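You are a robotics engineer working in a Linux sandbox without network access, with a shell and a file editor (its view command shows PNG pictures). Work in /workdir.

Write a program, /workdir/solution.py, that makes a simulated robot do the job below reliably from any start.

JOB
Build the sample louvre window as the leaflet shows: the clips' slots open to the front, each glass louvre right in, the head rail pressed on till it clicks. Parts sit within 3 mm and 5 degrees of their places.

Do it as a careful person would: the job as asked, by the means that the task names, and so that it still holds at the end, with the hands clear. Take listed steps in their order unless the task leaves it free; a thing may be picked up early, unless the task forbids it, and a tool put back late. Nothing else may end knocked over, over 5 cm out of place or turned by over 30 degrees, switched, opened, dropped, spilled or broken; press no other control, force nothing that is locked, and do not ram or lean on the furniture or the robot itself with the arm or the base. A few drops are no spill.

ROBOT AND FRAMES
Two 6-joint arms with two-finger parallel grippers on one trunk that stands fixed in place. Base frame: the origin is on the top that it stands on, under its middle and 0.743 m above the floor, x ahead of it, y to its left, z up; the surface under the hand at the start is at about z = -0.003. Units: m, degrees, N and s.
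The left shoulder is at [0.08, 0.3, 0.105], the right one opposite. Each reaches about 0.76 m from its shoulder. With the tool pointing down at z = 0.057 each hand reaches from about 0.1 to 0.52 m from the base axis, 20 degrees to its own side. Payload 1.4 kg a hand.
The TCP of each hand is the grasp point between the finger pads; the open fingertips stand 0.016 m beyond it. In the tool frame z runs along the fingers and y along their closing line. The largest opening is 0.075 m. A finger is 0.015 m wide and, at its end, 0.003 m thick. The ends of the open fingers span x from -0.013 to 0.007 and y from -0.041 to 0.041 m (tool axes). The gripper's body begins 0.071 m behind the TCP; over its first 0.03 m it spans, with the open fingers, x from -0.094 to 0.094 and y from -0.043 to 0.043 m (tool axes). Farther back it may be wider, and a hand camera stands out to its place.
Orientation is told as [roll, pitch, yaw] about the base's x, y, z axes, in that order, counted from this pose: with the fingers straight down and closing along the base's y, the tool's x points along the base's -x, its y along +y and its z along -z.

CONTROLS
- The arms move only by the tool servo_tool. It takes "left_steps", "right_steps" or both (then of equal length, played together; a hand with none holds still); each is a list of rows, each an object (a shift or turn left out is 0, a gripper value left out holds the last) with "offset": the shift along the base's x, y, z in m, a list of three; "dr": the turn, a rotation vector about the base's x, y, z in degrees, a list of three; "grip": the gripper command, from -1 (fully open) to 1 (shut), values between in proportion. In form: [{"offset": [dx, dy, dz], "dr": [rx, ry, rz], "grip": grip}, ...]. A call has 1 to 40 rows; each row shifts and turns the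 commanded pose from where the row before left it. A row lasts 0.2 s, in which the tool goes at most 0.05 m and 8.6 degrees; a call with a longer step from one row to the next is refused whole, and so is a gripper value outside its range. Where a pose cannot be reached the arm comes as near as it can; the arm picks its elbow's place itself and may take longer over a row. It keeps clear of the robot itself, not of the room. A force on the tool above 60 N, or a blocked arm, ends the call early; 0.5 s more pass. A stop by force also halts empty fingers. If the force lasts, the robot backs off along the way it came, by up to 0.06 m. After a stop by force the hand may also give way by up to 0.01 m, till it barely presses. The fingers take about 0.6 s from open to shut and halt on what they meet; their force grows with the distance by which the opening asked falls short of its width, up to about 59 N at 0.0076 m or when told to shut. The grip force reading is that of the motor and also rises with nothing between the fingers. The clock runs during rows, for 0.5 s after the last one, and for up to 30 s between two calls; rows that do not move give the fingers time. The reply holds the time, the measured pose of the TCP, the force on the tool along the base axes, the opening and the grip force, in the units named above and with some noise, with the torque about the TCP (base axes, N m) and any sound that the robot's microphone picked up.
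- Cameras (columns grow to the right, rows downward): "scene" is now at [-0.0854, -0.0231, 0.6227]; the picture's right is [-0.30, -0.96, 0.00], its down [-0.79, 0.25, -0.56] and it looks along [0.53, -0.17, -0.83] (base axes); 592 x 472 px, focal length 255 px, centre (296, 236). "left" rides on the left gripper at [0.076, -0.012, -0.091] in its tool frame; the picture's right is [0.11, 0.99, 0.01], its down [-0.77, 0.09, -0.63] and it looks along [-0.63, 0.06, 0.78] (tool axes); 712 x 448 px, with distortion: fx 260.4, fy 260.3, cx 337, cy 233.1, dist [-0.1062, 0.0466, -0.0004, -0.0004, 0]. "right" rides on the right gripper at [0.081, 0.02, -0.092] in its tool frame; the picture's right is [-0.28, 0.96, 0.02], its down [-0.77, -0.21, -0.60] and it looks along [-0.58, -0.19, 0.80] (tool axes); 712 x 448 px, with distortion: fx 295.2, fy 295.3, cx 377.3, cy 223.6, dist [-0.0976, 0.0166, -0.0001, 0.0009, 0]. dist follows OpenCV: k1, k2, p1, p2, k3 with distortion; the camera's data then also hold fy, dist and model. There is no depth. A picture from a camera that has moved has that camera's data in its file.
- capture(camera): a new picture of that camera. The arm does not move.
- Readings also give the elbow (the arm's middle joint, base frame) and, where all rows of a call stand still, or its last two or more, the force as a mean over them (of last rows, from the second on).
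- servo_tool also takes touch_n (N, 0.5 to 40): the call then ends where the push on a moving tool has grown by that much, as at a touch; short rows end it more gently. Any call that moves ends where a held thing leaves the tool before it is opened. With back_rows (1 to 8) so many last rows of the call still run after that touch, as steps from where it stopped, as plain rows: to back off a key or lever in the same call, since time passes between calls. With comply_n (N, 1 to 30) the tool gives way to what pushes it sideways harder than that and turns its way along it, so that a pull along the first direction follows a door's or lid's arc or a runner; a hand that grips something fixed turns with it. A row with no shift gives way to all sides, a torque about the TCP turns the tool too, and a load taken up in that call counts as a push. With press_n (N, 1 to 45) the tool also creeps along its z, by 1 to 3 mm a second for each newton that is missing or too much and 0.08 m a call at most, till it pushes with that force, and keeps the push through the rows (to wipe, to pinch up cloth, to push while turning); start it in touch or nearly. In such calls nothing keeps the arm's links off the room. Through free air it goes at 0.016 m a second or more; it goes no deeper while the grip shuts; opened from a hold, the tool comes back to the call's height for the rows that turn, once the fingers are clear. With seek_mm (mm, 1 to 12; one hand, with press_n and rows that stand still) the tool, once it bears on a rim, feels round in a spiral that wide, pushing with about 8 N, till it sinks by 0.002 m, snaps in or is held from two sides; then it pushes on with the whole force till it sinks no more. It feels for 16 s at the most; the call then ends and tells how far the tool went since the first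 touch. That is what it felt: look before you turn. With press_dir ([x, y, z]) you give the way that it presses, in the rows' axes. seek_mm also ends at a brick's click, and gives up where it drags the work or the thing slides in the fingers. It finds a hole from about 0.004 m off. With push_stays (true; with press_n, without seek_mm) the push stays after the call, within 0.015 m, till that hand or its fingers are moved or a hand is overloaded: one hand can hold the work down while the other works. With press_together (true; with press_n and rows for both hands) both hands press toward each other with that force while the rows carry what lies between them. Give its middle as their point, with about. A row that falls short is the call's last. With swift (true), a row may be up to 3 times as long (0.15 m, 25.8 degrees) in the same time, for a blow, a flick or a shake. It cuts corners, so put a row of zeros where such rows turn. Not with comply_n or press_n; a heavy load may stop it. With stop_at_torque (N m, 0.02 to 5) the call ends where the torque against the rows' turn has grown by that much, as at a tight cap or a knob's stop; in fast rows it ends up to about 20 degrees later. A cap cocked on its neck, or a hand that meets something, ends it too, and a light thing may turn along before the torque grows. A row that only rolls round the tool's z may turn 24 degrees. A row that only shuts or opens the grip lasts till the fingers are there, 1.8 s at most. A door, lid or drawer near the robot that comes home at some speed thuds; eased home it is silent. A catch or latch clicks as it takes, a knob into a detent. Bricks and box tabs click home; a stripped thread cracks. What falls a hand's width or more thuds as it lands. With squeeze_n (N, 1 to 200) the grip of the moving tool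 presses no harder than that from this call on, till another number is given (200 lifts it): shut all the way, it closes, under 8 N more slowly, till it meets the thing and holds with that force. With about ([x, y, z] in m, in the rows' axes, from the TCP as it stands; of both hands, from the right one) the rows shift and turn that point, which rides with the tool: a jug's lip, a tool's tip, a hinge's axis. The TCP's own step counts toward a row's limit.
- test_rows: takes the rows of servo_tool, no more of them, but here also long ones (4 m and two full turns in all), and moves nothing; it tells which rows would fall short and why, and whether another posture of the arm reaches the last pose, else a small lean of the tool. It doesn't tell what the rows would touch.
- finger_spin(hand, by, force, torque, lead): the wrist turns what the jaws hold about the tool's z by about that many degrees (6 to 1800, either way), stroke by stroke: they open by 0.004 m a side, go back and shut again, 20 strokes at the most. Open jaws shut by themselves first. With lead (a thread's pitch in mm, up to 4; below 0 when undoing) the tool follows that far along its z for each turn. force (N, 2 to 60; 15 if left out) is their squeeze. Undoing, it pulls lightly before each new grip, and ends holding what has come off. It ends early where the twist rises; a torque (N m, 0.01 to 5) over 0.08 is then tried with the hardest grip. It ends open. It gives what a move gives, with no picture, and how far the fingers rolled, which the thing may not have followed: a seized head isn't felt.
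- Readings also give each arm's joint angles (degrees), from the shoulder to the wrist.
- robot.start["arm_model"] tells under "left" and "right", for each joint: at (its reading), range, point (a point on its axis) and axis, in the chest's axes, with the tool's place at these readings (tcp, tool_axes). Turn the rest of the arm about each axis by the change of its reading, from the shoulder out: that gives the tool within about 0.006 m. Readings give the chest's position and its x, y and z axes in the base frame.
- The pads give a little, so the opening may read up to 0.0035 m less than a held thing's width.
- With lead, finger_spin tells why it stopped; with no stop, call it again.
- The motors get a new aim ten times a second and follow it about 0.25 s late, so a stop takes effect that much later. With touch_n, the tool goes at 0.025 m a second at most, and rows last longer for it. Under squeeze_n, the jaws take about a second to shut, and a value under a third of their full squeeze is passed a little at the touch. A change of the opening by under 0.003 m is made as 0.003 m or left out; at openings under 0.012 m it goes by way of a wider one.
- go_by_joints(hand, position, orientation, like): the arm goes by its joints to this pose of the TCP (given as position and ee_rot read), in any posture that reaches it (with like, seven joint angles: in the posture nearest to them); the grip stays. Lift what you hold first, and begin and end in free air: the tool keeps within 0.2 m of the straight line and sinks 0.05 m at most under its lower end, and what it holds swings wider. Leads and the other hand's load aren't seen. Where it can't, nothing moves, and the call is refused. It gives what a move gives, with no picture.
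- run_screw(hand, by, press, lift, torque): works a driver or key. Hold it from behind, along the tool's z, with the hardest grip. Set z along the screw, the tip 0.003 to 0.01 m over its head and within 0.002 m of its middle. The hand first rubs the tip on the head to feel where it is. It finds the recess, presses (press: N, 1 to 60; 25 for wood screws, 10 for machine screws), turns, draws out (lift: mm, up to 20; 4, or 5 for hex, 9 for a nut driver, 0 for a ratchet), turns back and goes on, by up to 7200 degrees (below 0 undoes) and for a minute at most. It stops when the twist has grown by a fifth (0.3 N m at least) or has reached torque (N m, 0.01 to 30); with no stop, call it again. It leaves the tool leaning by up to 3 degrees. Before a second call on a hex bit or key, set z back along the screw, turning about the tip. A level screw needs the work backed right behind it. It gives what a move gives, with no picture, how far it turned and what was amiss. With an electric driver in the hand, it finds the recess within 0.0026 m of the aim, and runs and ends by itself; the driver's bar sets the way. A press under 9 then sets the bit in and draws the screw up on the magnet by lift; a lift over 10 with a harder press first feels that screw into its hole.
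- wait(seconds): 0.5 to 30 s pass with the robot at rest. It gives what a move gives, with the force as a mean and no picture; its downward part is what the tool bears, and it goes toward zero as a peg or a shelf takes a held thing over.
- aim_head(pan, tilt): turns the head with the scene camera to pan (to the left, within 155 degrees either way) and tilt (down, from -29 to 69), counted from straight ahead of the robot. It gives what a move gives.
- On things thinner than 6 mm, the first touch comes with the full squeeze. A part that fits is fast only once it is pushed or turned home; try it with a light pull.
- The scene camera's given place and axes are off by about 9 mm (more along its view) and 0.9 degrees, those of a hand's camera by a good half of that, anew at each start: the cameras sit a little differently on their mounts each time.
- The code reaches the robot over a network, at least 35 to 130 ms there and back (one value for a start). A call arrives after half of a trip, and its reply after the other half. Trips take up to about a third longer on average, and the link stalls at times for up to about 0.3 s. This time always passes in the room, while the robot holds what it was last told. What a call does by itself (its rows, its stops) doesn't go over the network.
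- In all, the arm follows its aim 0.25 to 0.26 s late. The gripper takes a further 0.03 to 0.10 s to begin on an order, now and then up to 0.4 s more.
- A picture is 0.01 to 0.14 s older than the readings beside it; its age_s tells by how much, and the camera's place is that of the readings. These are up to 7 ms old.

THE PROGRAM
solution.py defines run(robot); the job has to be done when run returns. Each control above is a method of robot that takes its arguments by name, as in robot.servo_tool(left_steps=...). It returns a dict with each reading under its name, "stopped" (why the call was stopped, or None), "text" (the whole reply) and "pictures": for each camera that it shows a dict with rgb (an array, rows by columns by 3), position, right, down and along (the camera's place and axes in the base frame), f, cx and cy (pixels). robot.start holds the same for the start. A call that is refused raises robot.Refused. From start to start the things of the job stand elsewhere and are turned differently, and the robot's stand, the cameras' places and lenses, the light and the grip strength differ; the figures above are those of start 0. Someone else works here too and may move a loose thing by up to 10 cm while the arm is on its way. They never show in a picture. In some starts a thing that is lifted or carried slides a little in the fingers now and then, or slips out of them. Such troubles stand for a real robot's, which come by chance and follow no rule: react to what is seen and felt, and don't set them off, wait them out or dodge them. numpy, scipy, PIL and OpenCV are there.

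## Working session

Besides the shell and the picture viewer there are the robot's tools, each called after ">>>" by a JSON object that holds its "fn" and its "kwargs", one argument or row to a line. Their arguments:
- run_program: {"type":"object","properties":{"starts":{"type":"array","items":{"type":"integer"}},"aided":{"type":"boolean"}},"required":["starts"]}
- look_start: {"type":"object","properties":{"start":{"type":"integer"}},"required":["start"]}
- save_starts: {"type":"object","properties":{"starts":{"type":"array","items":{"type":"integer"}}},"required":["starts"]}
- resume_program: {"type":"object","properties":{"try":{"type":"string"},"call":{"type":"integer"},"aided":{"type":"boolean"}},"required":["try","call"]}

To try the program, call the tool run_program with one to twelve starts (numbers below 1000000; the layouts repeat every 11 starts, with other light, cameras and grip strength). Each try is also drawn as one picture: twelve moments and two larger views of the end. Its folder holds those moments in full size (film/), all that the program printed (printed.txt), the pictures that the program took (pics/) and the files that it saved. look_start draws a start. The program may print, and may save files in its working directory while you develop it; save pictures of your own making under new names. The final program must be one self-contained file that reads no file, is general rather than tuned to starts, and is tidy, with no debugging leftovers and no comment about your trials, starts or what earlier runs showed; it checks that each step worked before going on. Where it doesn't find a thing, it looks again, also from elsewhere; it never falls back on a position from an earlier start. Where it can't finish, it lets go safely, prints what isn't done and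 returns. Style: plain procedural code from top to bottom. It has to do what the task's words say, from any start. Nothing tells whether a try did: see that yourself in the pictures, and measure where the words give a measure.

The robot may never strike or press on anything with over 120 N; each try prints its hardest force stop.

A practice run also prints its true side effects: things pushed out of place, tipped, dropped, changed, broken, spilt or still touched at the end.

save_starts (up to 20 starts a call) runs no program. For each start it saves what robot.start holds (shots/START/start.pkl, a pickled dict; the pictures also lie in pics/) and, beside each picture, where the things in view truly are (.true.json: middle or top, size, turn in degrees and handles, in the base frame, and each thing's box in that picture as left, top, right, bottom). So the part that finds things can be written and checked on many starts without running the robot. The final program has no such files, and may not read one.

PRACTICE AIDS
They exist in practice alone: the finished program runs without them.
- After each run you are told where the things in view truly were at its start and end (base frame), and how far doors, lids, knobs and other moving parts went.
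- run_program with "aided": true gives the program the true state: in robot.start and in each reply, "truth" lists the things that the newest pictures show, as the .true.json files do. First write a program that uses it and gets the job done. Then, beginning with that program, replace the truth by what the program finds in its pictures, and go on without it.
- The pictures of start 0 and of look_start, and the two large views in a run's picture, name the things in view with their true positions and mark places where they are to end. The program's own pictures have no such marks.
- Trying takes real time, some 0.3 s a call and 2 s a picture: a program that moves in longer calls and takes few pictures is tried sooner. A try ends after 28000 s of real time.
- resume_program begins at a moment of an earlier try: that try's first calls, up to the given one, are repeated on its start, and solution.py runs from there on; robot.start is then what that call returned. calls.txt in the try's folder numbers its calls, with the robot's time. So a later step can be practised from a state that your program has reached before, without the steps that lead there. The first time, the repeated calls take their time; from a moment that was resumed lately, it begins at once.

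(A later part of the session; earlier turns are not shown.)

```bash
cd /workdir && cat src/d.py src/e.py
```

```text
# ------------------------------------------------------------------ moving

POLE = np.array([(0, 0, 20, 60), (0, 0, 55, 55)] + [(-z / 10, 0, z, 38) for z in range(100, 600, 35)], float)
PLATES = np.array([(-20, 70, -400, -200, -10, 22), (-20, 70, 200, 400, -10, 22)], float)
STIFFNESS = np.array([24, 24, 24, 3, 3, 3])  # N mm per square degree
FRICTION = np.array([0.17, 0.33, 0.3, 0.33, 0.25, 0.25])  # what each joint trails by as it moves
JOINT_COST = np.array([1, 1, 1, 0.6, 0.5, 0.25])


def room(centres, radii, skip=(), most=55):
    """Free space between each ball and the things on the table."""
    gap, radii = np.full(len(centres), float(most)), np.broadcast_to(radii, len(centres))
    for thing in W.things:
        if not among(thing, skip):
            at, s = place(thing), size(thing)
            near = norm(centres - apply(at, thing.kind.middle * s), axis=1) < thing.kind.radius * s + most + radii
            if near.any():
                d = box_distance(thing.kind.hull * s, apply(inv(at), centres[near])) - radii[near]
                gap[near] = np.minimum(gap[near], d)
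    return gap


def clearance(arm, q, width=None, skip=()):
    """Least free space round the arm and its load for each row of joint readings."""
    centres, radii = balls(arm, q, width)
    load = held(arm)
    if load and not among(load, skip):
        points = np.r_[load.kind.corners, load.kind.points[::8]] * size()
        carried = links(arm, q, W.x)[-1] @ inv(tool(arm)) @ place(load)
        centres = np.concatenate([centres, apply(carried, points)], 1)
        radii, skip = np.r_[radii, np.zeros(len(points))], (*skip, load)
    own = norm(centres[:, 19:, None] - centres[:, None, :7], axis=3) - radii[19:, None] - radii[:7]
    lens = box_distance(PLATES, apply(chain(arm, q)[-1] @ arm.mount, -14 * Z)) - 52
    centres, radii, other = centres[:, 4:], radii[4:], other_arm(arm)
    fixed = np.r_[np.column_stack(balls(other, other.q)), POLE]
    flat, flat_radii = centres.reshape(-1, 3), np.tile(radii, len(q))
    boxes = np.r_[PLATES, [(W.unseen / 1.6, 1000, -1000, 1000, -100, W.unseen)]]
    gap = np.minimum.reduce([(cdist(flat, fixed[:, :3]) - fixed[:, 3]).min(1), box_distance(boxes, flat),
                             flat[:, 2] - place(None)[2, 3]]) - flat_radii
    gap = np.minimum(gap, room(flat, flat_radii, skip))
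    return np.minimum.reduce([gap.reshape(len(q), -1).min(1), own.min((1, 2)), lens])


def apart(arm, q, other_q):
    """Least distance between the two arms at these joint readings."""
    (a, a_radii), (b, b_radii) = balls(arm, q), balls(other_arm(arm), other_q)
    return (cdist(a, b) - a_radii[:, None] - b_radii).min()


def start_afresh(arm):
    """Counts the next rows from where the arm is, as it didn't get to where it was sent."""
    arm.trim = np.zeros(6)
    arm.command = order(arm, arm.q)


def servo(arm, rows, **options):
    """Runs rows of the servo tool and takes in the readings. False if it was stopped."""
    reply = W.robot.servo_tool(**{arm.name + "_steps": rows}, **options)
    W.heard += str(reply.get("heard") or "")
    for each in W.arms:
        each.width, each.force = reply[each.name + "_width"] * 1000, np.array(reply[each.name + "_force"])
        moved(each, read_tool(reply, each.name))
    short = reply["stopped"] or any("out of reach" in key for key in reply)
    if short:
        start_afresh(arm)
    for thing in filter(None, map(held, W.arms)):
        if thing.on.width < 1:
            put(thing, None, resting(thing.kind, middle(thing)[:2], yaw_of(place(thing))), loose(4, 4))
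            W.fallen.append(thing)
            raise Trouble("the " + thing.kind.name + " slipped out of the fingers")
    return not short


def send(arm, commands, still=1, **options):
    """Runs the tool through commanded poses and some rows of standing still."""
    poses = np.array([arm.command, *commands])
    steps = minus(poses[1:], poses[:-1]) if len(commands) else []
    rows = [{"offset": (s[:3] / 1000).tolist(), "dr": s[3:].tolist()} for s in steps]
    rows += [{"offset": [0, 0, 0]}] * still
    arm.command = poses[-1]
    return all(servo(arm, rows[i:i + 40], **options) for i in range(0, len(rows), 40))


def set_opening(arm, width, **options):
    for _ in range(3):
        if servo(arm, [{"grip": float(np.clip(1 - width / 37.5, -1, 1))}], **options):
            return


def line(a, b, step=25.0, turn=6.0):
    d = minus(b, a)
    count = int(max(norm(d[:3]) / step, norm(d[3:]) / turn)) + 1
    return plus(a, np.outer(np.arange(1, count + 1) / count, d))


def give(arm, q, point):
    """How far each joint gives way to one newton that pushes this point of the tool upward."""
    heights = np.array([apply(chain(arm, q + d)[-1], point)[2] for d in np.eye(7, 6)])
    return (heights[:6] - heights[6]) / STIFFNESS


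def order(arm, q):
    """The tool command for these joint readings, allowing for the sag under the hand's load."""
    load = held(arm)
    if load:
        q = q + load.kind.weight * size() ** 3 * give(arm, q, load.pose[:3, 3])
    return chain(arm, np.minimum(q + arm.trim, HIGHEST - 0.5))[-1]


def follow(arm, way, **options):
    """Takes the arm through these joint readings, leading each joint by what it trails by."""
    commands, lead = [arm.command], np.zeros(6)
    for q, change in zip(way, np.diff(np.r_[[arm.q], way], axis=0)):
        lead = np.clip(lead + change / 0.15, -1, 1)
        commands += list(line(commands[-1], order(arm, q + lead * FRICTION), 45, 8.3))
    return send(arm, commands[1:], **options)


def glide(arm, *targets, step=25.0, **options):
    """Moves the tool along straight lines."""
    poses = [tool(arm)]
    for target in targets:
        poses += list(line(poses[-1], target, step, min(step, 6)))
    return follow(arm, solve(arm, np.array(poses[1:])), **options)


def settle(arm, target, tolerance=1.5, rounds=3):
    """After a move to a target in free air: adds to the commands what the soft joints fall short by."""
    for left in range(rounds, -1, -1):
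        miss = minus(target, tool(arm))
        arm.trim = arm.trim + 0.4 * np.clip(solve(arm, target) - arm.q, -1.5, 1.5)
        if not left or max(norm(miss[:3]), 1.5 * norm(miss[3:])) < tolerance or not glide(arm, target, step=4):
            return


def between(a, b, step):
    return np.linspace(a, b, int(norm((b - a) * JOINT_COST) / step) + 2)


def route(arm, goal, gap):
    """Corners of a free way in joint space, or None."""
    start = arm.q
    ends = np.array([start, goal])
    need = min(gap, clearance(arm, ends).min() - 2)
    if clearance(arm, between(start, goal, 2)).min() > need:
        return ends
    share = np.clip(W.random.uniform(-0.3, 1.3, (600, 4)), 0, 1)
    share[::2, 1:3] = share[::2, :1]
    nodes = start + share[:, [0, 1, 1, 1, 2, 2]] * (goal - start)
    nodes[:, 1:5] += share[:, 3:] ** 2 * (resting_joints(arm) - nodes)[:, 1:5]
    nodes += W.random.normal((0, -0.6, -0.3, -0.5, 0, 0), 1, (600, 6)) * W.random.uniform(2, 25, (600, 1))
    nodes = nodes[leeway(nodes) > 4]
    nodes = nodes[abs(angles(arm, chain(arm, nodes)[-1]) - nodes).max(1) < 1]
    nodes = np.r_[ends, nodes[clearance(arm, nodes) > gap + 3]]
    cost, free = cdist(nodes * JOINT_COST, nodes * JOINT_COST) + 5, set()
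    for _ in range(400):
        before = dijkstra(cost, indices=1, return_predecessors=True)[1]
        if before[0] < 0:
            break
        way = [0]
        while way[-1] != 1:
            way.append(before[way[-1]])
        for a, b in zip(way, way[1:]):
            if (a, b) not in free and clearance(arm, between(nodes[a], nodes[b], 2)).min() <= need:
                cost[a, b] = cost[b, a] = np.inf
                cost[max(a, b)] += 3
                break
            free.add((a, b))
        else:
            return nodes[way]
    return None


def travel(arm, goal):
    """Takes the arm to these joint readings, round whatever is in the way."""
    for _ in range(2):
        way = next((w for w in (route(arm, goal, gap) for gap in (22, 22, 16, 10)) if w is not None), None)
        if way is None or leeway(goal) < 0:
            break
        steps = np.concatenate([between(a, b, 4)[1:] for a, b in zip(way, way[1:])])
        if follow(arm, steps, still=2) and abs(goal - arm.q).max() < 5:
            arm.trim = arm.trim + 0.6 * np.clip(goal - arm.q, -1.5, 1.5)
            if abs(goal - arm.q).max() > 2.5 or abs(arm.trim).max() > 2.5: note("off", arm.name, goal - arm.q, arm.trim)  # dev
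            return True
        print("afresh", arm.name, goal - arm.q)  # dev
        start_afresh(arm)
    return False


def aloft(arm, bearing, reach, height, tilt):
    """A tool pose in the arm's own upright plane, with the fingers tilted outward."""
    return spin(Z, bearing, arm.shoulder * (1, 1, 0)) @ spin(Y, 180 - tilt, (reach, 0, height))


def resting_joints(arm):
    return solve(arm, aloft(arm, 5 if arm is W.right else -15, 260, 360, 52))


def rest(arm):
    return travel(arm, resting_joints(arm))


def look(arm, target, distance, side=Z, cone=50, thing=None, whim=5, across=0 * X):
    """A picture of a point, taken by that hand from about that distance and side, or None."""
    other, lenses = other_arm(arm), pose(turn=Rotation.random(6000, W.random).as_rotvec(degrees=True))
    back = apply(lenses, (0, 0.25, -0.97))
    off = np.degrees(np.arccos(np.clip(back @ side / norm(side), -1, 1)))
    lenses[:, :3, 3] = target + back * distance * W.random.uniform(0.9, 1.15, (len(back), 1))
    q = solve(arm, lenses @ inv(arm.mount))
    cost = norm((q - arm.q) * JOINT_COST, axis=1) / 2 + off + whim * W.random.random(len(q))
    ranks = np.argsort(cost + 150 * abs(lenses[:, :3, 1] @ across))
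    for i in ranks[((leeway(q) > 4) & (q[:, 1] > -25) & (off < cone))[ranks]][:150]:
        gap = min(clearance(arm, q[[i]])[0], apart(arm, q[i], other.q if other.bound is None else other.bound))
        sight = target + grid((-10, 10), (-10, 10), 10), lenses[i, :3, 3]
        if gap > 25 and not covered(*sight, whole(thing), [other]).any() and travel(arm, q[i]):
            return take(arm)
    return None


# ------------------------------------------------------------------ finding the things


def of_kind(*kinds):
    return [t for t in W.things if any(t.kind is kind for kind in kinds)]


def spare(*kinds):
    return [t for t in of_kind(*kinds) if t.on is not W.frame]


def middle(thing):
    return apply(place(thing), thing.kind.middle * size(thing))


def raise_arms():
    for arm in W.arms:
        x, y, _ = tool(arm)[:3, 3] - arm.shoulder
        glide(arm, *[aloft(arm, np.degrees(np.arctan2(y, x)), np.hypot(x, y), height, tilt)
                     for height, tilt in ((160, 8), (240, 28), (360, 52))])
        rest(arm)


def tones(shot, thing, points):
    """The picture's logarithmic colours at points of a thing, and which of them are in view."""
    m, lens = relative(shot, thing, W.x), camera(shot)
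    at = pixels(shot, apply(m, points))
    seen = (in_picture(shot, at) & ~behind_boxes(thing.kind.boxes[:2], points, inv(m)[:3, 3])
            & ~covered(apply(place(thing), points * size()), lens[:3, 3], [thing]))
    tone = cv2.remap(shot.tone, np.float32([at]), None, cv2.INTER_LINEAR, borderMode=cv2.BORDER_REPLICATE)
    return 2 * np.log(tone[0]), seen


def letter_fits(shot, clip):
    """How well an L and an R fit the top of a clip; middling if that is out of view."""
    points, fits = grid(np.arange(3.5, 14, 0.5), np.arange(-6, 6.6, 0.5), 20), []
    tone, seen = tones(shot, clip, points)
    level = np.c_[points[:, :2], np.ones(len(points))]
    ink = level @ np.linalg.lstsq(level, tone[:, 1], rcond=None)[0] - tone[:, 1]
    if not seen.all() or ink.std() < 0.02:
        return [0.15 if seen.all() else 0.4] * 2
    blur = 0.4 + 0.5 * norm(camera(shot)[:3, 3] - middle(clip)) / shot.lens[0, 0]
    for kind in (LEFT_CLIP, RIGHT_CLIP):
        stroke = np.linspace(kind.letter[:-1], kind.letter[1:], 15).reshape(-1, 2)
        gaps = (cdist(points[:, :2] + d, stroke).min(1) for d in grid((-0.7, 0, 0.7), (-0.7, 0, 0.7)))
        fits.append(max(np.corrcoef(ink, np.exp(-(gap / blur) ** 2 / 2))[0, 1] for gap in gaps))
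    note("letter", np.round(fits, 2))  # dev
    return fits


def read_letter(shot, clip):
    """The kind of a clip by the letter on its top, or None if that can't be read."""
    left, right = letter_fits(shot, clip)
    if max(left, right) > 0.72 and abs(left - right) > 0.17:
        return LEFT_CLIP if left > right else RIGHT_CLIP
    return None


def nose_evidence(shot):
    """Above zero if the sill's nose is on the side where the estimate has it."""
    evidence = 0
    for side in (-1, 1):
        rows = [tones(shot, W.frame, grid(range(-90, 91, 6), side * y, z))
                for y, z in ((28, 19), (38, 16), (10, 32))]
        seen = np.all([row[1] for row in rows], 0)
        if seen.sum() > 8:
            nose, base, sill = (np.median(row[0][seen] @ (1, -1, 0)) for row in rows)
            evidence -= side * (np.clip((nose - base) / max(sill - base, 0.1), 0, 1) - 0.5)
    note("nose", round(evidence, 2))  # dev
    return evidence


def adopt(shot, kind, at, sigmas):
    """Adds a thing that was found, if its edges bear it out."""
    thing = new_thing(kind, None, at, sigmas)
    if observe(shot, thing) and (kind is not CLIP or read_letter(shot, thing)):
        return thing
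    W.things.pop()
    W.x, W.cov = W.x[:-6], W.cov[:-6, :-6]
    return None


def find_big_things():
    """Finds the frame, the louvres' stand and the rail from the head; returns the last picture."""
    for pan, tilt in ((-15, 55), (0, 45), (-30, 45), (15, 60)):
        W.robot.aim_head(pan=pan, tilt=tilt)
        shot = take(None)
        for kind in (FRAME, FULL_STAND, RAIL):
            for rate, at in [] if of_kind(kind) else find(shot, kind):
                if rate > 0.25 and adopt(shot, kind, at, loose(12, 3)):
                    break
        if len(W.things) == 3:
            W.frame, W.stand, W.rail = (of_kind(kind)[0] for kind in (FRAME, FULL_STAND, RAIL))
            return shot
    raise Lost("the frame, the louvres and the head rail were not all found")


def climb(merit, tries, steps):
    """The best merit and its try, by breeding from ever fewer of the best tries."""
    for keep in (300, 200, 150, 100, 70, 50, 35, 25, 15, 10, 5, 3, 1):
        rates = np.concatenate([merit(part) for part in np.array_split(tries, 20)])
        best = tries[np.argsort(-rates)[:keep]]
        scatter = W.random.normal(0, steps, (1500, len(steps))) * W.random.uniform(0.2, 1.2, (1500, 1))
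        tries = np.r_[best, np.resize(best, scatter.shape) + scatter]
    return rates.max(), best[0]


def find_leaflet(views):
    """Adds the leaflet, so that the arms keep clear of it, where its print fits all these pictures."""
    points = grid(range(-204, 205, 17), 0, range(5, 300, 15))
    pattern = (box_distance(LEAFLET_INK, points) < 0) * 1.0
    pattern = (pattern - pattern.mean()) / pattern.var() / len(points)

    def standing(tries):
        return place(None) @ spin(Z, tries[:, 2], tries[:, :3] * (1, 1, 0)) @ spin(X, -30)

    def contrast(tries):
        at = apply(standing(tries), points * tries[:, 3, None, None])
        return np.mean([lookup(shot, shot.ink, pixels(shot, apply(inv(lens), at))) @ pattern
                        for shot, lens in views], 0)

    tries = W.random.uniform((150, -700, 90, 0.9), (800, -300, 200, 1.1), (30000, 4))
    rate, best = climb(contrast, tries, (7, 7, 1.5, 0.015))
    note("leaflet", round(rate, 2), best)  # dev
    if rate > 0.25:
        leaflet = new_thing(LEAFLET, None, standing(best[None])[0], loose(8, 2))
        leaflet.size = unknowns([0.02])[0]
        W.x[leaflet.size] = np.log(best[3])


def clips_missing():
    return min(len(of_kind(LEFT_CLIP)), len(of_kind(RIGHT_CLIP))) < 4


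def sight_frame(shot):
    """Observes the frame from a hand. If it fits better elsewhere, the arm is farther off than it was thought."""
    seen, cov = observe(shot, W.frame), W.cov.copy()
    for share in (0.25, 0.6) if seen is False else ():
        doubt(shot.arm, share * shot.arm.sigmas)
        fitted = fit(shot, W.frame, *expect(shot, W.frame)[:2])
        if fitted and fitted.match > 0.52 and fitted.count > 200 and observe(shot, W.frame):
            return True
    W.cov = cov
    return seen


def study(shot):
    """Checks the known things in a picture of the survey and adds the clips that are new in it."""
    if shot is None:
        return
    if sight_frame(shot):
        W.front += nose_evidence(shot)
    if W.front < 0:
        W.frame.pose, W.front = W.frame.pose @ spin(Z, 180), -W.front
    for thing in W.things:
        if thing is not W.frame and thing.kind is not LEAFLET:
            observe(shot, thing)
    for rate, at in find(shot, CLIP, most=5) if clips_missing() else ():
        close = norm(at[:3, 3] - camera(shot)[:3, 3]) < 1.3 * shot.lens[0, 0]
        if rate > 0.3 and room(at[None, :3, 3], 0)[0] > 10:
            clip = close and adopt(shot, CLIP, at, loose(4, 4))
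            if clip:
                clip.kind = read_letter(shot, clip)
            elif rate > 0.45:
                W.hints.append(at[:3, 3])


def find_clips():
    """Looks closely at each hint of a clip, twice at most, and then all over the table."""
    spots, visited = list(grid((600, 450, 150, 300, 750, 60), (-300, -100, -450, 80, 200), 20)), np.zeros((0, 3))
    while clips_missing():
        if not spots or len(visited) > 70:
            raise Lost("not all of the clips were found")
        spot = (W.hints or spots).pop(0)
        visits = (norm(visited - spot, axis=1) < 30).sum()
        if visits < 2 and room(spot[None], 0)[0] > 10:
            visited = np.r_[visited, [spot]]
            note("hint", spot)  # dev
            shots = (look(arm, spot, 220, whim=30) for arm in W.arms[::1 if visits and spot[1] > -100 else -1])
            shot = next(filter(None, shots), None)
            study(shot)
            if shot and shot.arm is W.left:
                rest(W.left)


def survey():
    """Finds all things and, by seeing them from many sides, the errors of both arms."""
    raise_arms()
    shot = find_big_things()
    W.hints = [at[:3, 3] for _, at in find(shot, CLIP, most=12)]
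    W.front, W.unseen, views = 0, 50, []
    for _ in range(5):
        study(look(W.left, middle(W.frame), 320, Y + Z, thing=W.frame, whim=3000))
    for x, y, dx in grid((430, 280, 600), (-540, -400), (0.3, -0.1)):
        shot = None if of_kind(LEAFLET) else look(W.left, (x, y, 100), 560, (dx, 1, 0.6), 25)
        if shot:
            study(shot)
            views.append((shot, camera(shot)))
            if len(views) > 1:
                find_leaflet(views[-2:])
    for distance in (260, 200):
        study(look(W.left, middle(W.stand), distance, thing=W.stand, whim=300))
    rest(W.left)
    for distance in (380, 380, 340, 300, 300):
        study(look(W.right, middle(W.frame), distance, cone=55, thing=W.frame, whim=3000))
    study(look(W.right, middle(W.rail), 280, thing=W.rail))
    find_clips()
    W.stand.kind, W.unseen = STAND, -50
    for y in STAND_SLOTS:
        new_thing(LOUVRE, W.stand, place(W.stand) @ pose(np.array([0, y, 43]) * size()), (1, 0.7, 0.3, 1, 0.2, 0.3))
    feet = [apply(place(t), t.kind.corners * size(t) * (0.6 if t is W.rail else 1))[:, :2]
            for t in of_kind(FRAME, STAND, RAIL, LEFT_CLIP, RIGHT_CLIP, LEAFLET)]
    W.top = cv2.convexHull(np.float32(np.vstack(feet + [grid(0, (-380, 350))])))
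    rest(W.right)


def open_side(thing):
    """Whence a thing is seen best: from above, and the frame also from its broad side."""
    across = place(thing)[:3, 1]
    return Z + across * np.sign(across[1]) * (thing is W.frame)


def views_round(thing):
    """Pictures of a thing's last place, of its surroundings and then of the whole table."""
    height, distance, cone = (90, 400, 35) if thing is W.frame else (20, 250, 60)
    near = middle(thing) * (1, 1, 0) + grid((0, -90, 90), (0, -90, 90), height)
    yield from map(take, W.arms)
    for i, point in enumerate(np.r_[near, grid((300, 500, 120, 680), (-350, -150, 50, -500, 200), height)]):
        if i == (0 if thing is W.frame else 2):
            for arm in W.arms:
                rest(arm)
            yield take(None)
        arm = W.left if point[1] > 50 or thing is W.frame else W.right
        yield look(arm, point, distance, open_side(thing), cone, thing, 60)


def close_look(thing, distance, side=Z, cone=50):
    """A picture of a thing by the nearer hand, or else the other one, or None."""
    at, across = middle(thing), place(thing)[:3, 0] * (thing.kind.radius > 60)
    shots = (look(arm, at, distance, side, cone, thing, 60, across) for arm in W.arms[::1 if at[1] > 50 else -1])
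    return next(filter(None, shots), None)


def turn_letter_out(clip, shot):
    """Settles by its letter, or else its slot, which way round a clip lies. False if it is another clip."""
    lead = 0
    for side in np.array([Z, -Z, X, Z + Y, -Z - Y, X]) @ place(clip)[:3, :3].T:
        for sign in (1, -1) if shot and observe(shot, clip, loose(3, 3)) else ():
            if read_letter(shot, clip):
                return read_letter(shot, clip) is clip.kind
            fitted = fit(shot, clip, *expect(shot, clip)[:2])
            lead += sign * ((fitted.match if fitted else 0.5) + max(letter_fits(shot, clip)) / 3)
            clip.pose = clip.pose @ spin(X, 180)
        note("lead", lead)  # dev
        if abs(lead) > 0.25:
            break
        shot = close_look(clip, 190, side * (1, 1, 0) + Z, 35 + 25 * abs(side[2]))
    clip.pose = clip.pose @ spin(X, 180 * (lead < 0))
    return True


def make_out(shot, thing, last, reach):
    """Puts a lost thing where it fits this picture best, within that reach. False if it fits nowhere."""
    kind, witness, spot, merits = thing.kind, thing, middle(thing), []
    if thing is W.stand:
        kind, witness = loaded_stand([t.pose[1, 3] / size() for t in whole(thing)[1:]]), whole(thing)[1]
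    if thing is not W.frame:
        observe(shot, W.frame)
    least, count = (0.08, 150) if thing is W.frame else (0.25, 40)  # louvres hide much of the frame's colour
    put(thing, None, pose(-1000 * Z), loose(4, 4))
    for rate, at in [f for face in kind.faces for f in find(shot, kind, face, 3, spot, reach) if f[0] > least]:
        if len(kind.faces) == 1 and at[:3, 0] @ last[:3, 0] < 0:
            at = at @ spin(Z, 180)
        put(thing, None, at, loose(5, 4))
        fitted = fit(shot, witness, *expect(shot, witness)[:2])
        if fitted and fitted.count > count and fitted.match > 0.55:
            merits.append((fitted.match + rate / 3 + 0.04 * at[2, 2], at))
    note("cands", np.round([m[0] for m in merits], 2))  # dev
    put(thing, None, max(merits, key=lambda merit: merit[0])[1] if merits else last, loose(5, 4))
    return bool(merits) and observe(shot, thing)


def stray_glass(shot):
    """How well each pixel would lie on, and how badly beside, a louvre that is not yet accounted for."""
    glass, known = shot.colours["cyan"][0], np.ones(shot.last[::-1] + 1, np.uint8)
    at, _, hidden = on_table(shot, 4, 32)
    known[2:-2, 2:-2] = 0
    known[tuple(at[hidden].astype(int).T[::-1])] = 1
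    known = cv2.dilate(known, np.ones((7, 7)))
    return [cv2.GaussianBlur(np.where(known, level, glass), (0, 0), 2) for level in (0.35, 0)]


def search_louvre(louvre):
    """Finds a fallen louvre, however it lies, by its colour in pictures from several sides."""
    last, spot, views = place(louvre), middle(louvre) * (1, 1, 0) + 40 * Z, []
    core = grid(range(-92, 93, 23), 0, (-29, 0, 29)) * size()
    halo = np.r_[grid(range(-90, 91, 45), 0, (-44, 44)), grid((-106, 106), 0, (-25, 0, 25))] * size()

    def lying(tries):
        return place(None) @ spin(Z, tries[:, 5], tries[:, :3]) @ spin(Y, tries[:, 4]) @ spin(X, tries[:, 3])

    def merit(tries):
        return np.mean([lookup(shot, image, pixels(shot, apply(inv(lens) @ lying(tries), points))).mean(1) * weight
                        for shot, lens, images in views
                        for image, points, weight in zip(images, (core, halo), (2, -1))], 0)

    for turn in range(0, 1700, 100):
        put(louvre, None, pose(-1000 * Z), loose(4, 4))
        side = apply(spin(Z, turn), (0.5, 0, 1))
        shot = next(filter(None, (look(arm, spot, 300, side, 22, W.stand) for arm in W.arms)), None)
        if shot:
            observe(shot, W.frame)
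            views.append((shot, camera(shot), stray_glass(shot)))
        if shot and len(views) > 2:
            tries = W.random.uniform((-160, -160, 0, 0, -12, 0), (160, 160, 80, 180, 12, 180), (40000, 6))
            tries[:, :2] += spot[:2]
            rate, best = climb(merit, tries, (8, 8, 6, 8, 3, 5))
            note("glass", round(rate, 2), best)  # dev
            put(louvre, None, lying(best[None])[0], (4, 4, 4, 4, 4, 2))
            if rate > 0.5 and observe(shot, louvre):
                shot = close_look(louvre, 230, apply(spin(Z, 150), side), 30)
                if shot and observe(shot, louvre):
                    note("found", middle(louvre), place(louvre)[2, :3])  # dev
                    return
            spot = best[:3] * (1, 1, 0) + 40 * Z if rate > 0.5 else spot
    put(louvre, None, last, loose(4, 4))
    raise Lost("a fallen louvre is not to be found")


def search(thing):
    """Finds a thing again that isn't where it was thought to be."""
    note("search", thing.kind.name, middle(thing))  # dev
    thing = W.stand if thing.on is W.stand else thing
    if thing.kind is LOUVRE:
        return search_louvre(thing)
    last, radius = place(thing), thing.kind.radius
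    for i, shot in enumerate(views_round(thing)):
        if shot and make_out(shot, thing, last, radius + (110 if i < 7 else 1000)):
            shot = close_look(thing, 170 + radius, open_side(thing), 35 if thing is W.frame else 65)
            if shot and make_out(shot, thing, last, radius + 10) and (
                    not hasattr(thing.kind, "letter") or turn_letter_out(thing, shot)):
                note("found", middle(thing), turn_of(place(thing)))  # dev
                return
        put(thing, None, last, loose(4, 4))
    raise Lost("the " + thing.kind.name + " is not to be found")
```

```bash
cd /workdir && cat src/f.py
```

```text
# ------------------------------------------------------------------ picking and placing


def width_across(thing, grip):
    """Width of a thing between the fingers."""
    body = grid(*thing.kind.hull[-1].reshape(3, 2))
    return np.ptp(body @ grip[:3, 1]) * size()


def opening_for(thing, grip):
    return min(75, width_across(thing, grip) + 22)


def scaled(m):
    m = np.array(m)
    m[..., :3, 3] *= size()
    return m


def before(arm, m, distance=45):
    """Where the tool stands before it goes in to grip; high up, the wrist has to lean outward."""
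    m = pose(Z * distance / 2) @ m @ pose(-Z * distance * 0.7)
    for _ in range(distance // 15):
        q = solve(arm, m)
        lean = np.clip(q[..., 3:4] - 82, 0, 8) * -0.8
        m = plus(m, np.concatenate([0 * q[..., :3], apply(spin(Z, q[..., 0]), Y) * lean], -1))
    return m


def untried(arm, poses):
    """Which of these tool poses are unlike all at which a grip has failed."""
    return np.all([abs(solve(arm, poses) - q).max(1) > 7 for q in arm.failed], 0)


def ease(arm, thing, at, grips):
    """Free space for each grip on a thing at that pose; below zero if it can't be had."""
    poses = at @ grips
    gap = np.full(len(poses), -1.0)
    i = np.flatnonzero((poses[:, 2, 2] < -0.4) & among(held(arm), (None, thing)))
    for back in (0, 45):
        i = i[leeway(solve(arm, before(arm, poses[i], back))) > 3] if len(i) else i
    gap[i] = 20
    for back in (0, 22, 45):
        if len(i):
            free = clearance(arm, solve(arm, before(arm, poses[i], back)), opening_for(thing, grips[0]), [thing])
            gap[i] = np.minimum(gap[i], free - 2)
            i = i[gap[i] > 0]
    return np.where(untried(arm, poses), gap, -1)


def check(arm, *things, sigmas=None):
    """Takes a picture with that hand and says whether all these things are where they should be."""
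    shot = take(arm)
    return all([observe(shot, t, SLIP if is_arm(t.on) else loose(4, 3) if sigmas is None else sigmas)
                for t in things])


SLIP = np.array([3, 0.5, 3, 1, 6, 1])


def holds(arm, thing):
    return abs(arm.width - width_across(thing, inv(thing.pose))) < 4


def above(arm, m):
    """Where the tool takes a thing that it lifts: straight up, if it can."""
    return pose(Z * 40) @ m if leeway(solve(arm, pose(Z * 40) @ m)) > 3 else before(arm, m)


def approach(arm, thing, grip, opening):
    """Takes the empty hand to a grip. False if there is no way or the thing isn't there."""
    set_opening(arm, opening)
    if not travel(arm, solve(arm, before(arm, place(thing) @ grip))):
        return False
    if not check(arm, thing):
        search(thing)
        return False
    target = place(thing) @ grip
    glide(arm, before(arm, target, 22), target, step=12)
    settle(arm, target, 2.5, 2)
    if norm(minus(target, tool(arm))) < 9:
        return True
    print("short", minus(target, tool(arm)))  # dev
    arm.failed.append(solve(arm, target))
    glide(arm, before(arm, target), step=12)
    return False


def pick(arm, thing, grip):
    """Grips a thing and lifts it. False, with the hand empty, if that fails."""
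    if not approach(arm, thing, grip, opening_for(thing, grip)):
        return False
    target, thing.home = place(thing) @ grip, (thing.on, inv(place(thing.on)) @ place(thing))
    set_opening(arm, 0)
    put(thing, arm, target @ inv(grip), (1.5, 1.5, 1.5, 1, 1.5, 1))
    thing.pose[1, 3] = inv(grip)[1, 3]
    note("picked", thing.kind.name, arm.width, minus(target, tool(arm)))  # dev
    if holds(arm, thing) and thing is not W.frame:
        glide(arm, above(arm, target), step=10)
    if holds(arm, thing) and check(arm, thing):
        note("grip", minus(inv(tool(arm)) @ place(thing), inv(grip)))  # dev
        return True
    arm.failed.append(solve(arm, target))
    if holds(arm, thing):
        glide(arm, target, step=12)
    let_go(arm, thing, target @ inv(grip))
    return False


def carrying(arm, at):
    """The tool pose that brings what the hand holds to this pose."""
    return at @ inv(place(held(arm))) @ tool(arm)


def let_go(arm, thing, at):
    """Opens the hand on a thing that rests at that pose, backs off and sees where it is."""
    set_opening(arm, opening_for(thing, inv(thing.pose)))
    put(thing, thing.home[0], at, loose(3, 3))
    glide(arm, before(arm, tool(arm), 22), before(arm, tool(arm)), step=15)
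    if not check(arm, thing, sigmas=loose(8, 10)):
        search(thing)


def set_down(arm, at):
    thing = held(arm)
    if not travel(arm, solve(arm, above(arm, carrying(arm, at)))):
        raise Trouble("no way to set down the " + thing.kind.name)
    check(arm, thing)
    glide(arm, pose(Z * 3) @ carrying(arm, at), step=12)
    settle(arm, carrying(arm, at), 1.5, 1)
    let_go(arm, thing, at)


def free_spots(thing, avoid):
    """Places on the table with room for a thing, the handiest first, clear of these poses of the frame."""
    spots = grid(range(120, 640, 20), range(-560, 200, 20), 15)
    spots = spots[[cv2.pointPolygonTest(W.top, (x, y), True) > 30 for x, y, _ in spots]]
    gap = np.minimum(room(spots, 0, [thing], thing.kind.radius + 50), box_distance(PLATES, spots))
    for at in avoid:
        gap = np.minimum(gap, box_distance(FRAME.hull * size(), apply(inv(at), spots)) - 25)
    reach = norm((spots - W.right.shoulder)[:, :2], axis=1)
    cost, chosen = norm(spots - middle(thing), axis=1) / 12 + ((reach - 380) / 25) ** 2 - gap, []
    for i in np.argsort(cost):
        if gap[i] > 38 and all(norm(spots[i, :2] - c) > 60 for c in chosen):
            chosen.append(spots[i, :2])
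    return chosen[:10]


def plan_move(thing, avoid):
    """First step (arm, grip, new pose) of the regrips that lead to one of the right hand's final grips."""
    grips, finals = scaled(thing.kind.grips), final_grips(thing.kind)
    bias = np.tile(np.linspace(0, 14, len(grips)), 2) + np.repeat([6, 0], len(grips))

    def options(at):
        return np.concatenate([ease(arm, thing, at, grips) for arm in W.arms])

    now = options(place(thing))
    faces = thing.kind.faces[:1 if place(thing)[2, 2] > 0.9 else None]
    for spot in free_spots(thing, avoid) if now.max() > 0 else ():
        poses = np.concatenate([resting(thing.kind, spot, np.arange(0, 360, 20), face) for face in faces])
        value = np.array([ease(W.right, thing, at, finals).max() for at in poses])
        if value.max() <= 0:
            continue
        twist = [abs(solve(W.right, at @ finals)[:, 5]).min() for at in poses]
        value = np.where(value > 0, value - np.divide(twist, 8), -np.inf)
        table = np.array([options(at) for at in poses])
        table = np.where(table > 0, table / 2 - bias / 2 - 30, -np.inf)
        for _ in range(4):
            onward = table + value[:, None]
            value = np.maximum(value, (table + onward.max(0)).max(1))
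        onward += np.where(now > 0, now - bias, -np.inf)
        if np.isfinite(onward.max()):
            i, j = np.unravel_index(onward.argmax(), onward.shape)
            return W.arms[j // len(grips)], grips[j % len(grips)], poses[i]
    return None


def shift(thing, avoid=()):
    """Sets a thing down where it is better to take. False if no hand can do that."""
    move = plan_move(thing, avoid)
    if move:
        arm, grip, at = move
        note("shift", thing.kind.name, thing.number, arm.name, middle(thing), at[:2, 3], yaw_of(at))  # dev
        if pick(arm, thing, grip):
            set_down(arm, at)
        if arm is W.left:
            rest(arm)
    return bool(move)


def plan_rake(thing, pinch):
    """Tool poses that pull a thing toward the right shoulder as far as there is room, or None."""
    arm, ways = W.right, []
    top = apply(place(thing), thing.kind.corners * size())[:, 2].max()
    outward = spin(Z, np.degrees(np.arctan2(*(middle(thing) - arm.shoulder)[1::-1])))
    tilts, rolls = grid(range(20, 72, 3), (0, 15, -15, 30, -30) if pinch else (0, 30, -30, 60, -60)).T
    hands = np.concatenate([outward @ spin(Z, swing) @ spin(Y, 180 - tilts) @ spin(Z, rolls, -15 * Z)
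                            for swing in (0, 20, -20)])
    for x, beyond, veer in grid((-95, 95) if thing is W.rail else 0, (7, 0, -7) if pinch else (34, 26, 18, 10),
                                (0, -15, 15, -30, 30, -45, 45)):
        tip = apply(place(thing), (thing.kind.middle + x * X) * size()) + apply(outward, beyond * X)
        tip[2] = top - 10 * pinch
        tips = apply(spin(Z, veer, tip) @ outward, grid(-np.arange(0, 200 if x else 100, 15), 0, 0))
        free = (room(tips * (1, 1, 0), 30, [thing]) > 0) & (norm(tips - arm.shoulder, axis=1) > 440)
        tips = tips[:3 + np.cumprod(free[3:]).sum()]
        slack = np.min([leeway(solve(arm, before(arm, pose(tip) @ hands, d))) for d in (0, 45)], 0)
        for hand in hands[slack > 3]:
            q = solve(arm, pose(tips) @ hand)
            gaps = np.where(leeway(q) > 3, clearance(arm, q, 70 * pinch, [thing]), 0)
            count = np.cumprod(gaps > 4).sum()
            if count > 2:
                merit = count + beyond + gaps[:count].min() - norm(tip - arm.shoulder) / 40 - abs(veer) / 30
                ways.append((merit, pose(tips[:count]) @ hand))
                if gaps[:count].min() > 12:
                    break
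    return max(ways, key=lambda way: way[0])[1] if ways else None


def rake(thing):
    """Pulls a thing nearer that lies too far off: pinched at its top, or else hooked by its far edge."""
    arm = W.right
    for pinch in (False,) if thing is W.rail else (True, False):
        way = plan_rake(thing, pinch) if norm(middle(thing) - arm.shoulder) > 460 else None
        if way is None:
            continue
        way = inv(place(thing)) @ way
        note("rake", thing.kind.name, pinch, middle(thing), len(way), way[0][:3, 3], solve(arm, place(thing) @ way[0]))  # dev
        if approach(arm, thing, way[0], 70 * pinch):
            way = place(thing) @ way
            set_opening(arm, 0)
            glide(arm, *(pose(Z * (0 if pinch else -14)) @ way), step=8)
            set_opening(arm, 75 * pinch)
            put(thing, None, pose((way[-1] - way[0])[:3, 3] * (1 if pinch else 0.6)) @ place(thing), loose(9, 9))
            glide(arm, pose(Z * 12) @ way[-1], before(arm, way[-1]), step=15)
            search(thing)
        return True
    return False


def fetch(things):
    """Gets one of the things into the right hand with one of its final grips."""
    finals = final_grips(things[0].kind)
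    for _ in range(12):
        if held(W.right):
            return held(W.right)
        gaps = np.array([ease(W.right, thing, place(thing), finals) for thing in things])
        if gaps.max() > 0:
            i, j = np.unravel_index(gaps.argmax(), gaps.shape)
            pick(W.right, things[i], finals[j])
        else:
            things.sort(key=lambda t: norm(middle(t) - W.right.shoulder))
            if not any(map(shift, things)) and not any(map(rake, things)):
                break
    raise Trouble("can't get hold of a " + things[0].kind.name)


# ------------------------------------------------------------------ taking a louvre or the head rail


def way_in(arm, poses, opening):
    """Least free space on a straight way in to each of these tool poses; below zero if there is none."""
    gap = np.full(len(poses), 30.0)
    for back in (0, 10, 20, 35, 55):
        i = np.flatnonzero(gap > 0)
        if len(i):
            q = solve(arm, poses[i] @ pose(-back * Z))
            fine = leeway(q) > 4
            gap[i[~fine]] = -1
            if fine.any():
                gap[i[fine]] = np.minimum(gap[i[fine]], clearance(arm, q[fine], opening))
    return gap


def reach_in(arm, thing, grip, opening):
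    """Takes the open fingers straight onto a thing, looking twice on the way."""
    set_opening(arm, opening)
    there = travel(arm, solve(arm, place(thing) @ grip @ pose(-55 * Z)))
    for back in (32, 0):
        if not there or not check(arm, thing):
            arm.failed.append(solve(arm, place(thing) @ grip))
            raise Trouble("the hand did not get to the " + thing.kind.name)
        target = place(thing) @ grip @ pose(-back * Z)
        glide(arm, target, step=6)
        settle(arm, target, 1.5, 2)


def by_middle(grips):
    """Which of these grips hold a louvre by the middle of a long edge, as it has to be for the frame."""
    return (abs(grips[..., 0, 3]) < 25) & (abs(grips[..., 2, 2]) > 0.92)


def plan_scoop(louvre):
    """The best (arm, grip, slant of the fingers against that grip, opening) for a fallen louvre."""
    points = np.r_[grid((0, -45, 45, -86, 86), 0, (-26, 26)), grid((-89, 89), 0, 0)]
    faces = scaled(np.concatenate([grips_round(point, 0 * X, [0]) for point in points]))
    faces = faces[box_distance(LOUVRE.hull * size(), apply(faces, -17 * Z)) > 0]
    options = [(faces, slant, 22 + 0.35 * abs(slant)) for slant in (0, -12, 12, -24, 24, -34, 34)]
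    if 70 * size() < 74.6:
        edges = np.concatenate([grips_round(x * X, 90 * X, [18]) for x in (-40, 40, -60, 60)])
        options.append((edges[abs(edges[:, 1, 2]) > 0.98], 0, 82))
    plans = []
    for arm, (grips, slant, opening) in itertools.product(W.arms, options):
        poses = place(louvre) @ slanted(grips, slant)
        gaps = way_in(arm, poses, opening)
        merits = np.minimum(gaps, 5) - abs(slant) / 12 + (2 if arm is W.right else 4 * by_middle(grips))
        plans += [(merits[i], arm, grips[i], slant, opening) for i in np.flatnonzero((gaps > 1) & untried(arm, poses))]
    if not plans:
        raise Trouble("no hand can get at the fallen louvre")
    return max(plans, key=lambda plan: plan[0])[1:]


def slanted(grips, slant):
    return grips @ spin(X, slant, 4 * Z) @ pose(-4 * Z)


def scoop(louvre):
    """Picks up a fallen louvre: by its faces where it juts out, or else across its width."""
    arm, grip, slant, opening = plan_scoop(louvre)
    note("scoop", arm.name, grip[:3, 3], grip[:3, 2], slant, opening)  # dev
    W.fallen.append(louvre)
    if opening > 70:
        # One finger goes down beside an edge and slides up to it; that leaves the most room for the other.
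        reach_in(arm, louvre, grip @ pose(-8 * Z), opening)
        touch, target = 35 * size() - 39.5, place(louvre) @ grip
        shifts = [(0, touch + 7, -5), (0, touch + 7, 3), (0, touch, 3), (0, touch, 8), (0, touch, 8), (0, -2, 6)]
        glide(arm, *(target @ spin(X, [5, 5, 5, 0, 0, 0], shifts)), step=2)
        set_opening(arm, 0)
    else:
        # Under a light squeeze, the louvre swings into line with the fingers as they rise.
        reach_in(arm, louvre, slanted(grip, slant), opening)
        target = place(louvre) @ slanted(grip, slant)
        set_opening(arm, 0, squeeze_n=14)
        lowest = [apply(at, LOUVRE.corners * size())[:, 2].min() for at in (place(louvre), target @ inv(grip))]
        glide(arm, pose(Z * max(lowest[0] - lowest[1], 0)) @ target, step=5)
        set_opening(arm, 0, squeeze_n=200)
    arm.failed.append(solve(arm, target))
    note("scooped", arm.width, arm.force)  # dev
    if abs(arm.width - width_across(louvre, grip)) > 4:
        glide(arm, target, step=6)
        set_opening(arm, opening)
        glide(arm, target @ pose(-55 * Z), step=8)
        raise Trouble("the fingers missed the fallen louvre")
    put(W.fallen.pop(), arm, tool(arm) @ inv(grip), SLIP)
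    glide(arm, above(arm, tool(arm)), step=6)
    check(arm, louvre)


def hand_over(thing, grips):
    """Passes a thing to the other hand, which takes it with one of these grips."""
    giver, taker, opening = thing.on, other_arm(thing.on), opening_for(thing, grips[0]) + 2
    grips = W.random.choice(grips, 20000)
    poses = pose(W.random.uniform((200, -40, 200), (420, 140, 400), (len(grips), 3)),
                 Rotation.random(len(grips), W.random).as_rotvec(degrees=True))
    giving, taking = solve(giver, carrying(giver, poses)), solve(taker, poses @ grips)
    slack = np.minimum.reduce([leeway(giving), leeway(taking), giving[:, 1] + 45, taking[:, 1] + 45])
    rest(taker)
    set_opening(taker, opening)
    for i in np.argsort(-slack)[:200]:
        if (slack[i] > 4 and clearance(giver, giving[[i]])[0] > 25 and apart(giver, giving[i], taking[i]) > 6
                and way_in(taker, (poses @ grips)[[i]], opening)[0] > 20 and travel(giver, giving[i])):
            break
    else:
        raise Trouble("the hands can't meet to pass the " + thing.kind.name)
    note("hand_over", giver.name, poses[i][:3, 3], giving[i], taking[i], apart(giver, giving[i], taking[i]))  # dev
    check(giver, thing)
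    reach_in(taker, thing, grips[i], opening)
    set_opening(taker, 0)
    if abs(taker.width - width_across(thing, grips[i])) < 3:
        put(thing, taker, tool(taker) @ inv(grips[i]), SLIP / 2)
    free = other_arm(thing.on)
    set_opening(free, free.width + 22)
    glide(free, tool(free) @ pose(-55 * Z), step=8)
    rest(free)
    check(thing.on, thing)


def take_louvre():
    """Gets a louvre into the left hand: first one that has fallen, else the next from the stand."""
    arm, grips = W.left, scaled(LOUVRE.grips)
    for _ in range(8):
        louvre = held(arm) or held(W.right)
        if louvre and louvre.on is arm and by_middle(inv(place(louvre)) @ tool(arm)):
            return louvre
        if louvre:
            edges = scaled(spin(Y, 90, 62 * X)) @ grips if louvre.on is arm else grips
            hand_over(louvre, np.r_[edges, spin(Y, 180) @ edges])
            continue
        fallen = [t for t in spare(LOUVRE) if t.on is None]
        louvres = fallen or sorted(spare(LOUVRE), key=lambda t: middle(t)[1])
        gaps = np.array([ease(arm, t, place(t), grips) for t in louvres])
        i, j = np.unravel_index(np.minimum(gaps, 5).argmax(), gaps.shape)
        if gaps.max() > 0:
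            pick(arm, louvres[i], grips[j])
        elif fallen:
            scoop(fallen[0])
    raise Trouble("can't get hold of a louvre")


def rail_ends(rolls, back, sides=(-1, 1)):
    """Grips near the head rail's ends: from underneath for a roll of 0, from a side for one of 90 degrees."""
    roll, side, tilt, flip = grid(rolls, sides, (40, 25, 55, 10, -5, -20), (0, 180)).T
    return scaled(spin(X, roll, np.outer(side, 78 * X) + 8 * Z) @ spin(Y, -side * tilt) @ spin(Z, flip, -back * Z))


def take_rail():
    """Gets the head rail into the right hand; if it has fallen over, by way of the left one."""
    rail = W.rail
    if rail.on is None and place(rail)[2, 2] > 0.9:
        return fetch([rail])
    for arm, ends in itertools.product(W.arms, (rail_ends(0, 15), rail_ends((90, -90), 14), rail_ends((90, -90), 23))):
        gaps = ease(arm, rail, place(rail), ends)
        if rail.on is None and gaps.max() > 0:
            pick(arm, rail, ends[np.minimum(gaps, 3).argmax()])
    if rail.on is W.right:
        hand_over(rail, rail_ends(0, 10, -np.sign(inv(rail.pose)[0, 3])))
    if rail.on is W.left:
        hand_over(rail, final_grips(RAIL))
    if rail.on is not W.right:
        raise Trouble("can't get hold of the fallen head rail")
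    return rail


# ------------------------------------------------------------------ the frame


def workable(poses, grips):
    """Those of the grips with which the right hand can hold a part at all these poses in the frame."""
    grips, site = scaled(grips), place(W.frame) if on_site(20, 10) else W.site
    slack = np.min([leeway(solve(W.right, site @ at @ grips)) for at in poses], 0)
    return grips[slack >= min(5, slack.max())]


def clip_at(kind, height):
    """Pose in the frame of a clip whose underside is at that nominal height."""
    return scaled(spin(Z, 0 if kind is LEFT_CLIP else 180, (kind.side * CLIP_X, 0, height + CLIP_HEIGHT / 2)))


def leaning(kind, lean, gap, height):
    """Pose in the frame of a clip that leans on a corner of its foot, so far off the channel's corner."""
    corner = np.array([-17, -12 * kind.side, -20]) * size()
    tilt = pose(corner + (gap, kind.side * gap, height), (8 * kind.side * lean, -11 * lean, 0))
    return clip_at(kind, JAMB_TOP) @ tilt @ pose(-corner)


def final_grips(kind):
    """Across the part's width, with the hand leaning toward the right shoulder once it is in the frame."""
    if kind is RAIL:
        grips = workable([spin(Z, 180, Z * (JAMB_TOP * size() + 35))], spin(Y, [156, 150, 144, 138], Z * 17))
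        return np.r_[grips, spin(Z, 180) @ grips]
    turn, x = (180, 13) if kind is LEFT_CLIP else (0, 4)
    return workable([leaning(kind, lean, 2, 22) for lean in (0, 1)],
                    spin(Z, turn, (x, 0, 12)) @ spin(Y, np.arange(154, 130, -4)))


def off_frame(thing, poses):
    """Least distance of a thing from the frame at these poses."""
    points = apply(inv(poses) @ place(thing), thing.kind.points[::10] * size())
    return box_distance(FRAME.hull * size(), points.reshape(-1, 3)).min()


def frame_way():
    """Poses through which to slide the frame: in line with the right arm, its front to the left one."""
    start, ways = place(W.frame), []
    rim = np.r_[grid(range(-145, 146, 29), (-55, 0, 55), 10), grid((-125, 125), 0, (100, 200))] * size()
    small = spare(LEFT_CLIP, RIGHT_CLIP, RAIL)
    share = np.linspace(0, 1, 25)[:, None]
    far = min(360, 730 - 380 * size())  # the hand has to reach over the farther jamb
    reaches = np.unique(np.maximum(far - np.array([0, 15, 30]), 305))
    for bearing, reach, dx, dy in grid(range(18, 39, 4), reaches, (0, -40, 40), (0, 40, 80)):
        goal = resting(FRAME, apply(spin(Z, bearing, W.right.shoulder), X * reach)[:2], bearing + 180)
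        way = pose(np.sin(share * np.pi) * (dx, dy, 0)) @ plus(start, share * minus(goal, start))
        points = apply(way, rim).reshape(-1, 3)
        gap = np.minimum(room(points, 0, small + whole(W.frame)), box_distance(PLATES, points)).min()
        front = room(apply(goal, rim), 0, small + whole(W.frame), 110).min()
        swept = [t for t in small if off_frame(t, way) < 4 or off_frame(t, goal) < 35]
        cost = 3 * max(0, 20 - gap) - front / 7 + 8 * len(swept) + (bearing - 31) ** 2 / 5 + (abs(dx) + dy) / 20
        ways.append((cost, way, swept))
    return min(ways, key=lambda w: w[0])[1:]


def on_site(shift, turn):
    miss = np.full(6, np.inf) if W.site is None else minus(place(W.frame), W.site)
    return norm(miss[:2]) < shift and abs(miss[5]) < turn


def drag(way):
    """Slides the frame, held by a jamb, as far through these poses as one grip allows."""
    arm, frame = W.right, W.frame
    grips = scaled([spin(Z, yaw, (side * JAMB_X, 0, JAMB_TOP - 36)) @ spin(Y, 180 + tilt) for tilt, side, yaw
                    in grid((0, -12, 12, -24, 24, -36, 36, -50), (-1, 1), (0, 180, 90, 270))])
    fine = [(gap > 0) & (leeway(q) > 4) & (clearance(arm, q, 30, whole(frame)) > 8)
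            for gap, q in zip(ease(arm, frame, place(frame), grips), (solve(arm, way @ grip) for grip in grips))]
    reached = np.cumprod(fine, 1).sum(1)
    note("drag", reached.max())  # dev
    if reached.max() < 2 or not pick(arm, frame, grips[reached.argmax()]):
        return
    way, grip = way[:reached.max()], inv(way[0]) @ tool(arm)
    glide(arm, *(way[1:] @ grip), step=12)
    aim = way[-1]
    for _ in range(3):
        seen = observe(take(arm), frame, np.full(6, 4.0))
        miss = minus(way[-1], place(frame)) * (1, 1, 0, 0, 0, 1)
        note("dragged", seen, minus(way[-1], place(frame)))  # dev
        if not seen or max(norm(miss[:2]) / 8, abs(miss[5]) / 3) < 1:
            break
        aim = plus(aim, 0.8 * miss)
        glide(arm, aim @ grip, step=8)
    glide(arm, tool(arm))
    let_go(arm, frame, resting(FRAME, place(frame)[:2, 3], yaw_of(place(frame))))
    note("dragged", minus(place(frame), way[-1]))  # dev


def turn_frame():
    """Clears the way and slides the frame to where both hands can work on it, unless it is there."""
    if on_site(20, 10):
        return
    for _ in range(6):
        way, swept = frame_way()
        W.site = way[-1]
        note("way", way[-1][:2, 3], yaw_of(way[0]), yaw_of(way[-1]), len(swept))  # dev
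        for thing in swept:
            if thing is not W.rail:
                shift(thing, way)
        drag(way)
        if on_site(15, 7):
            return
    raise Trouble("the frame can't be turned toward the hands")
```

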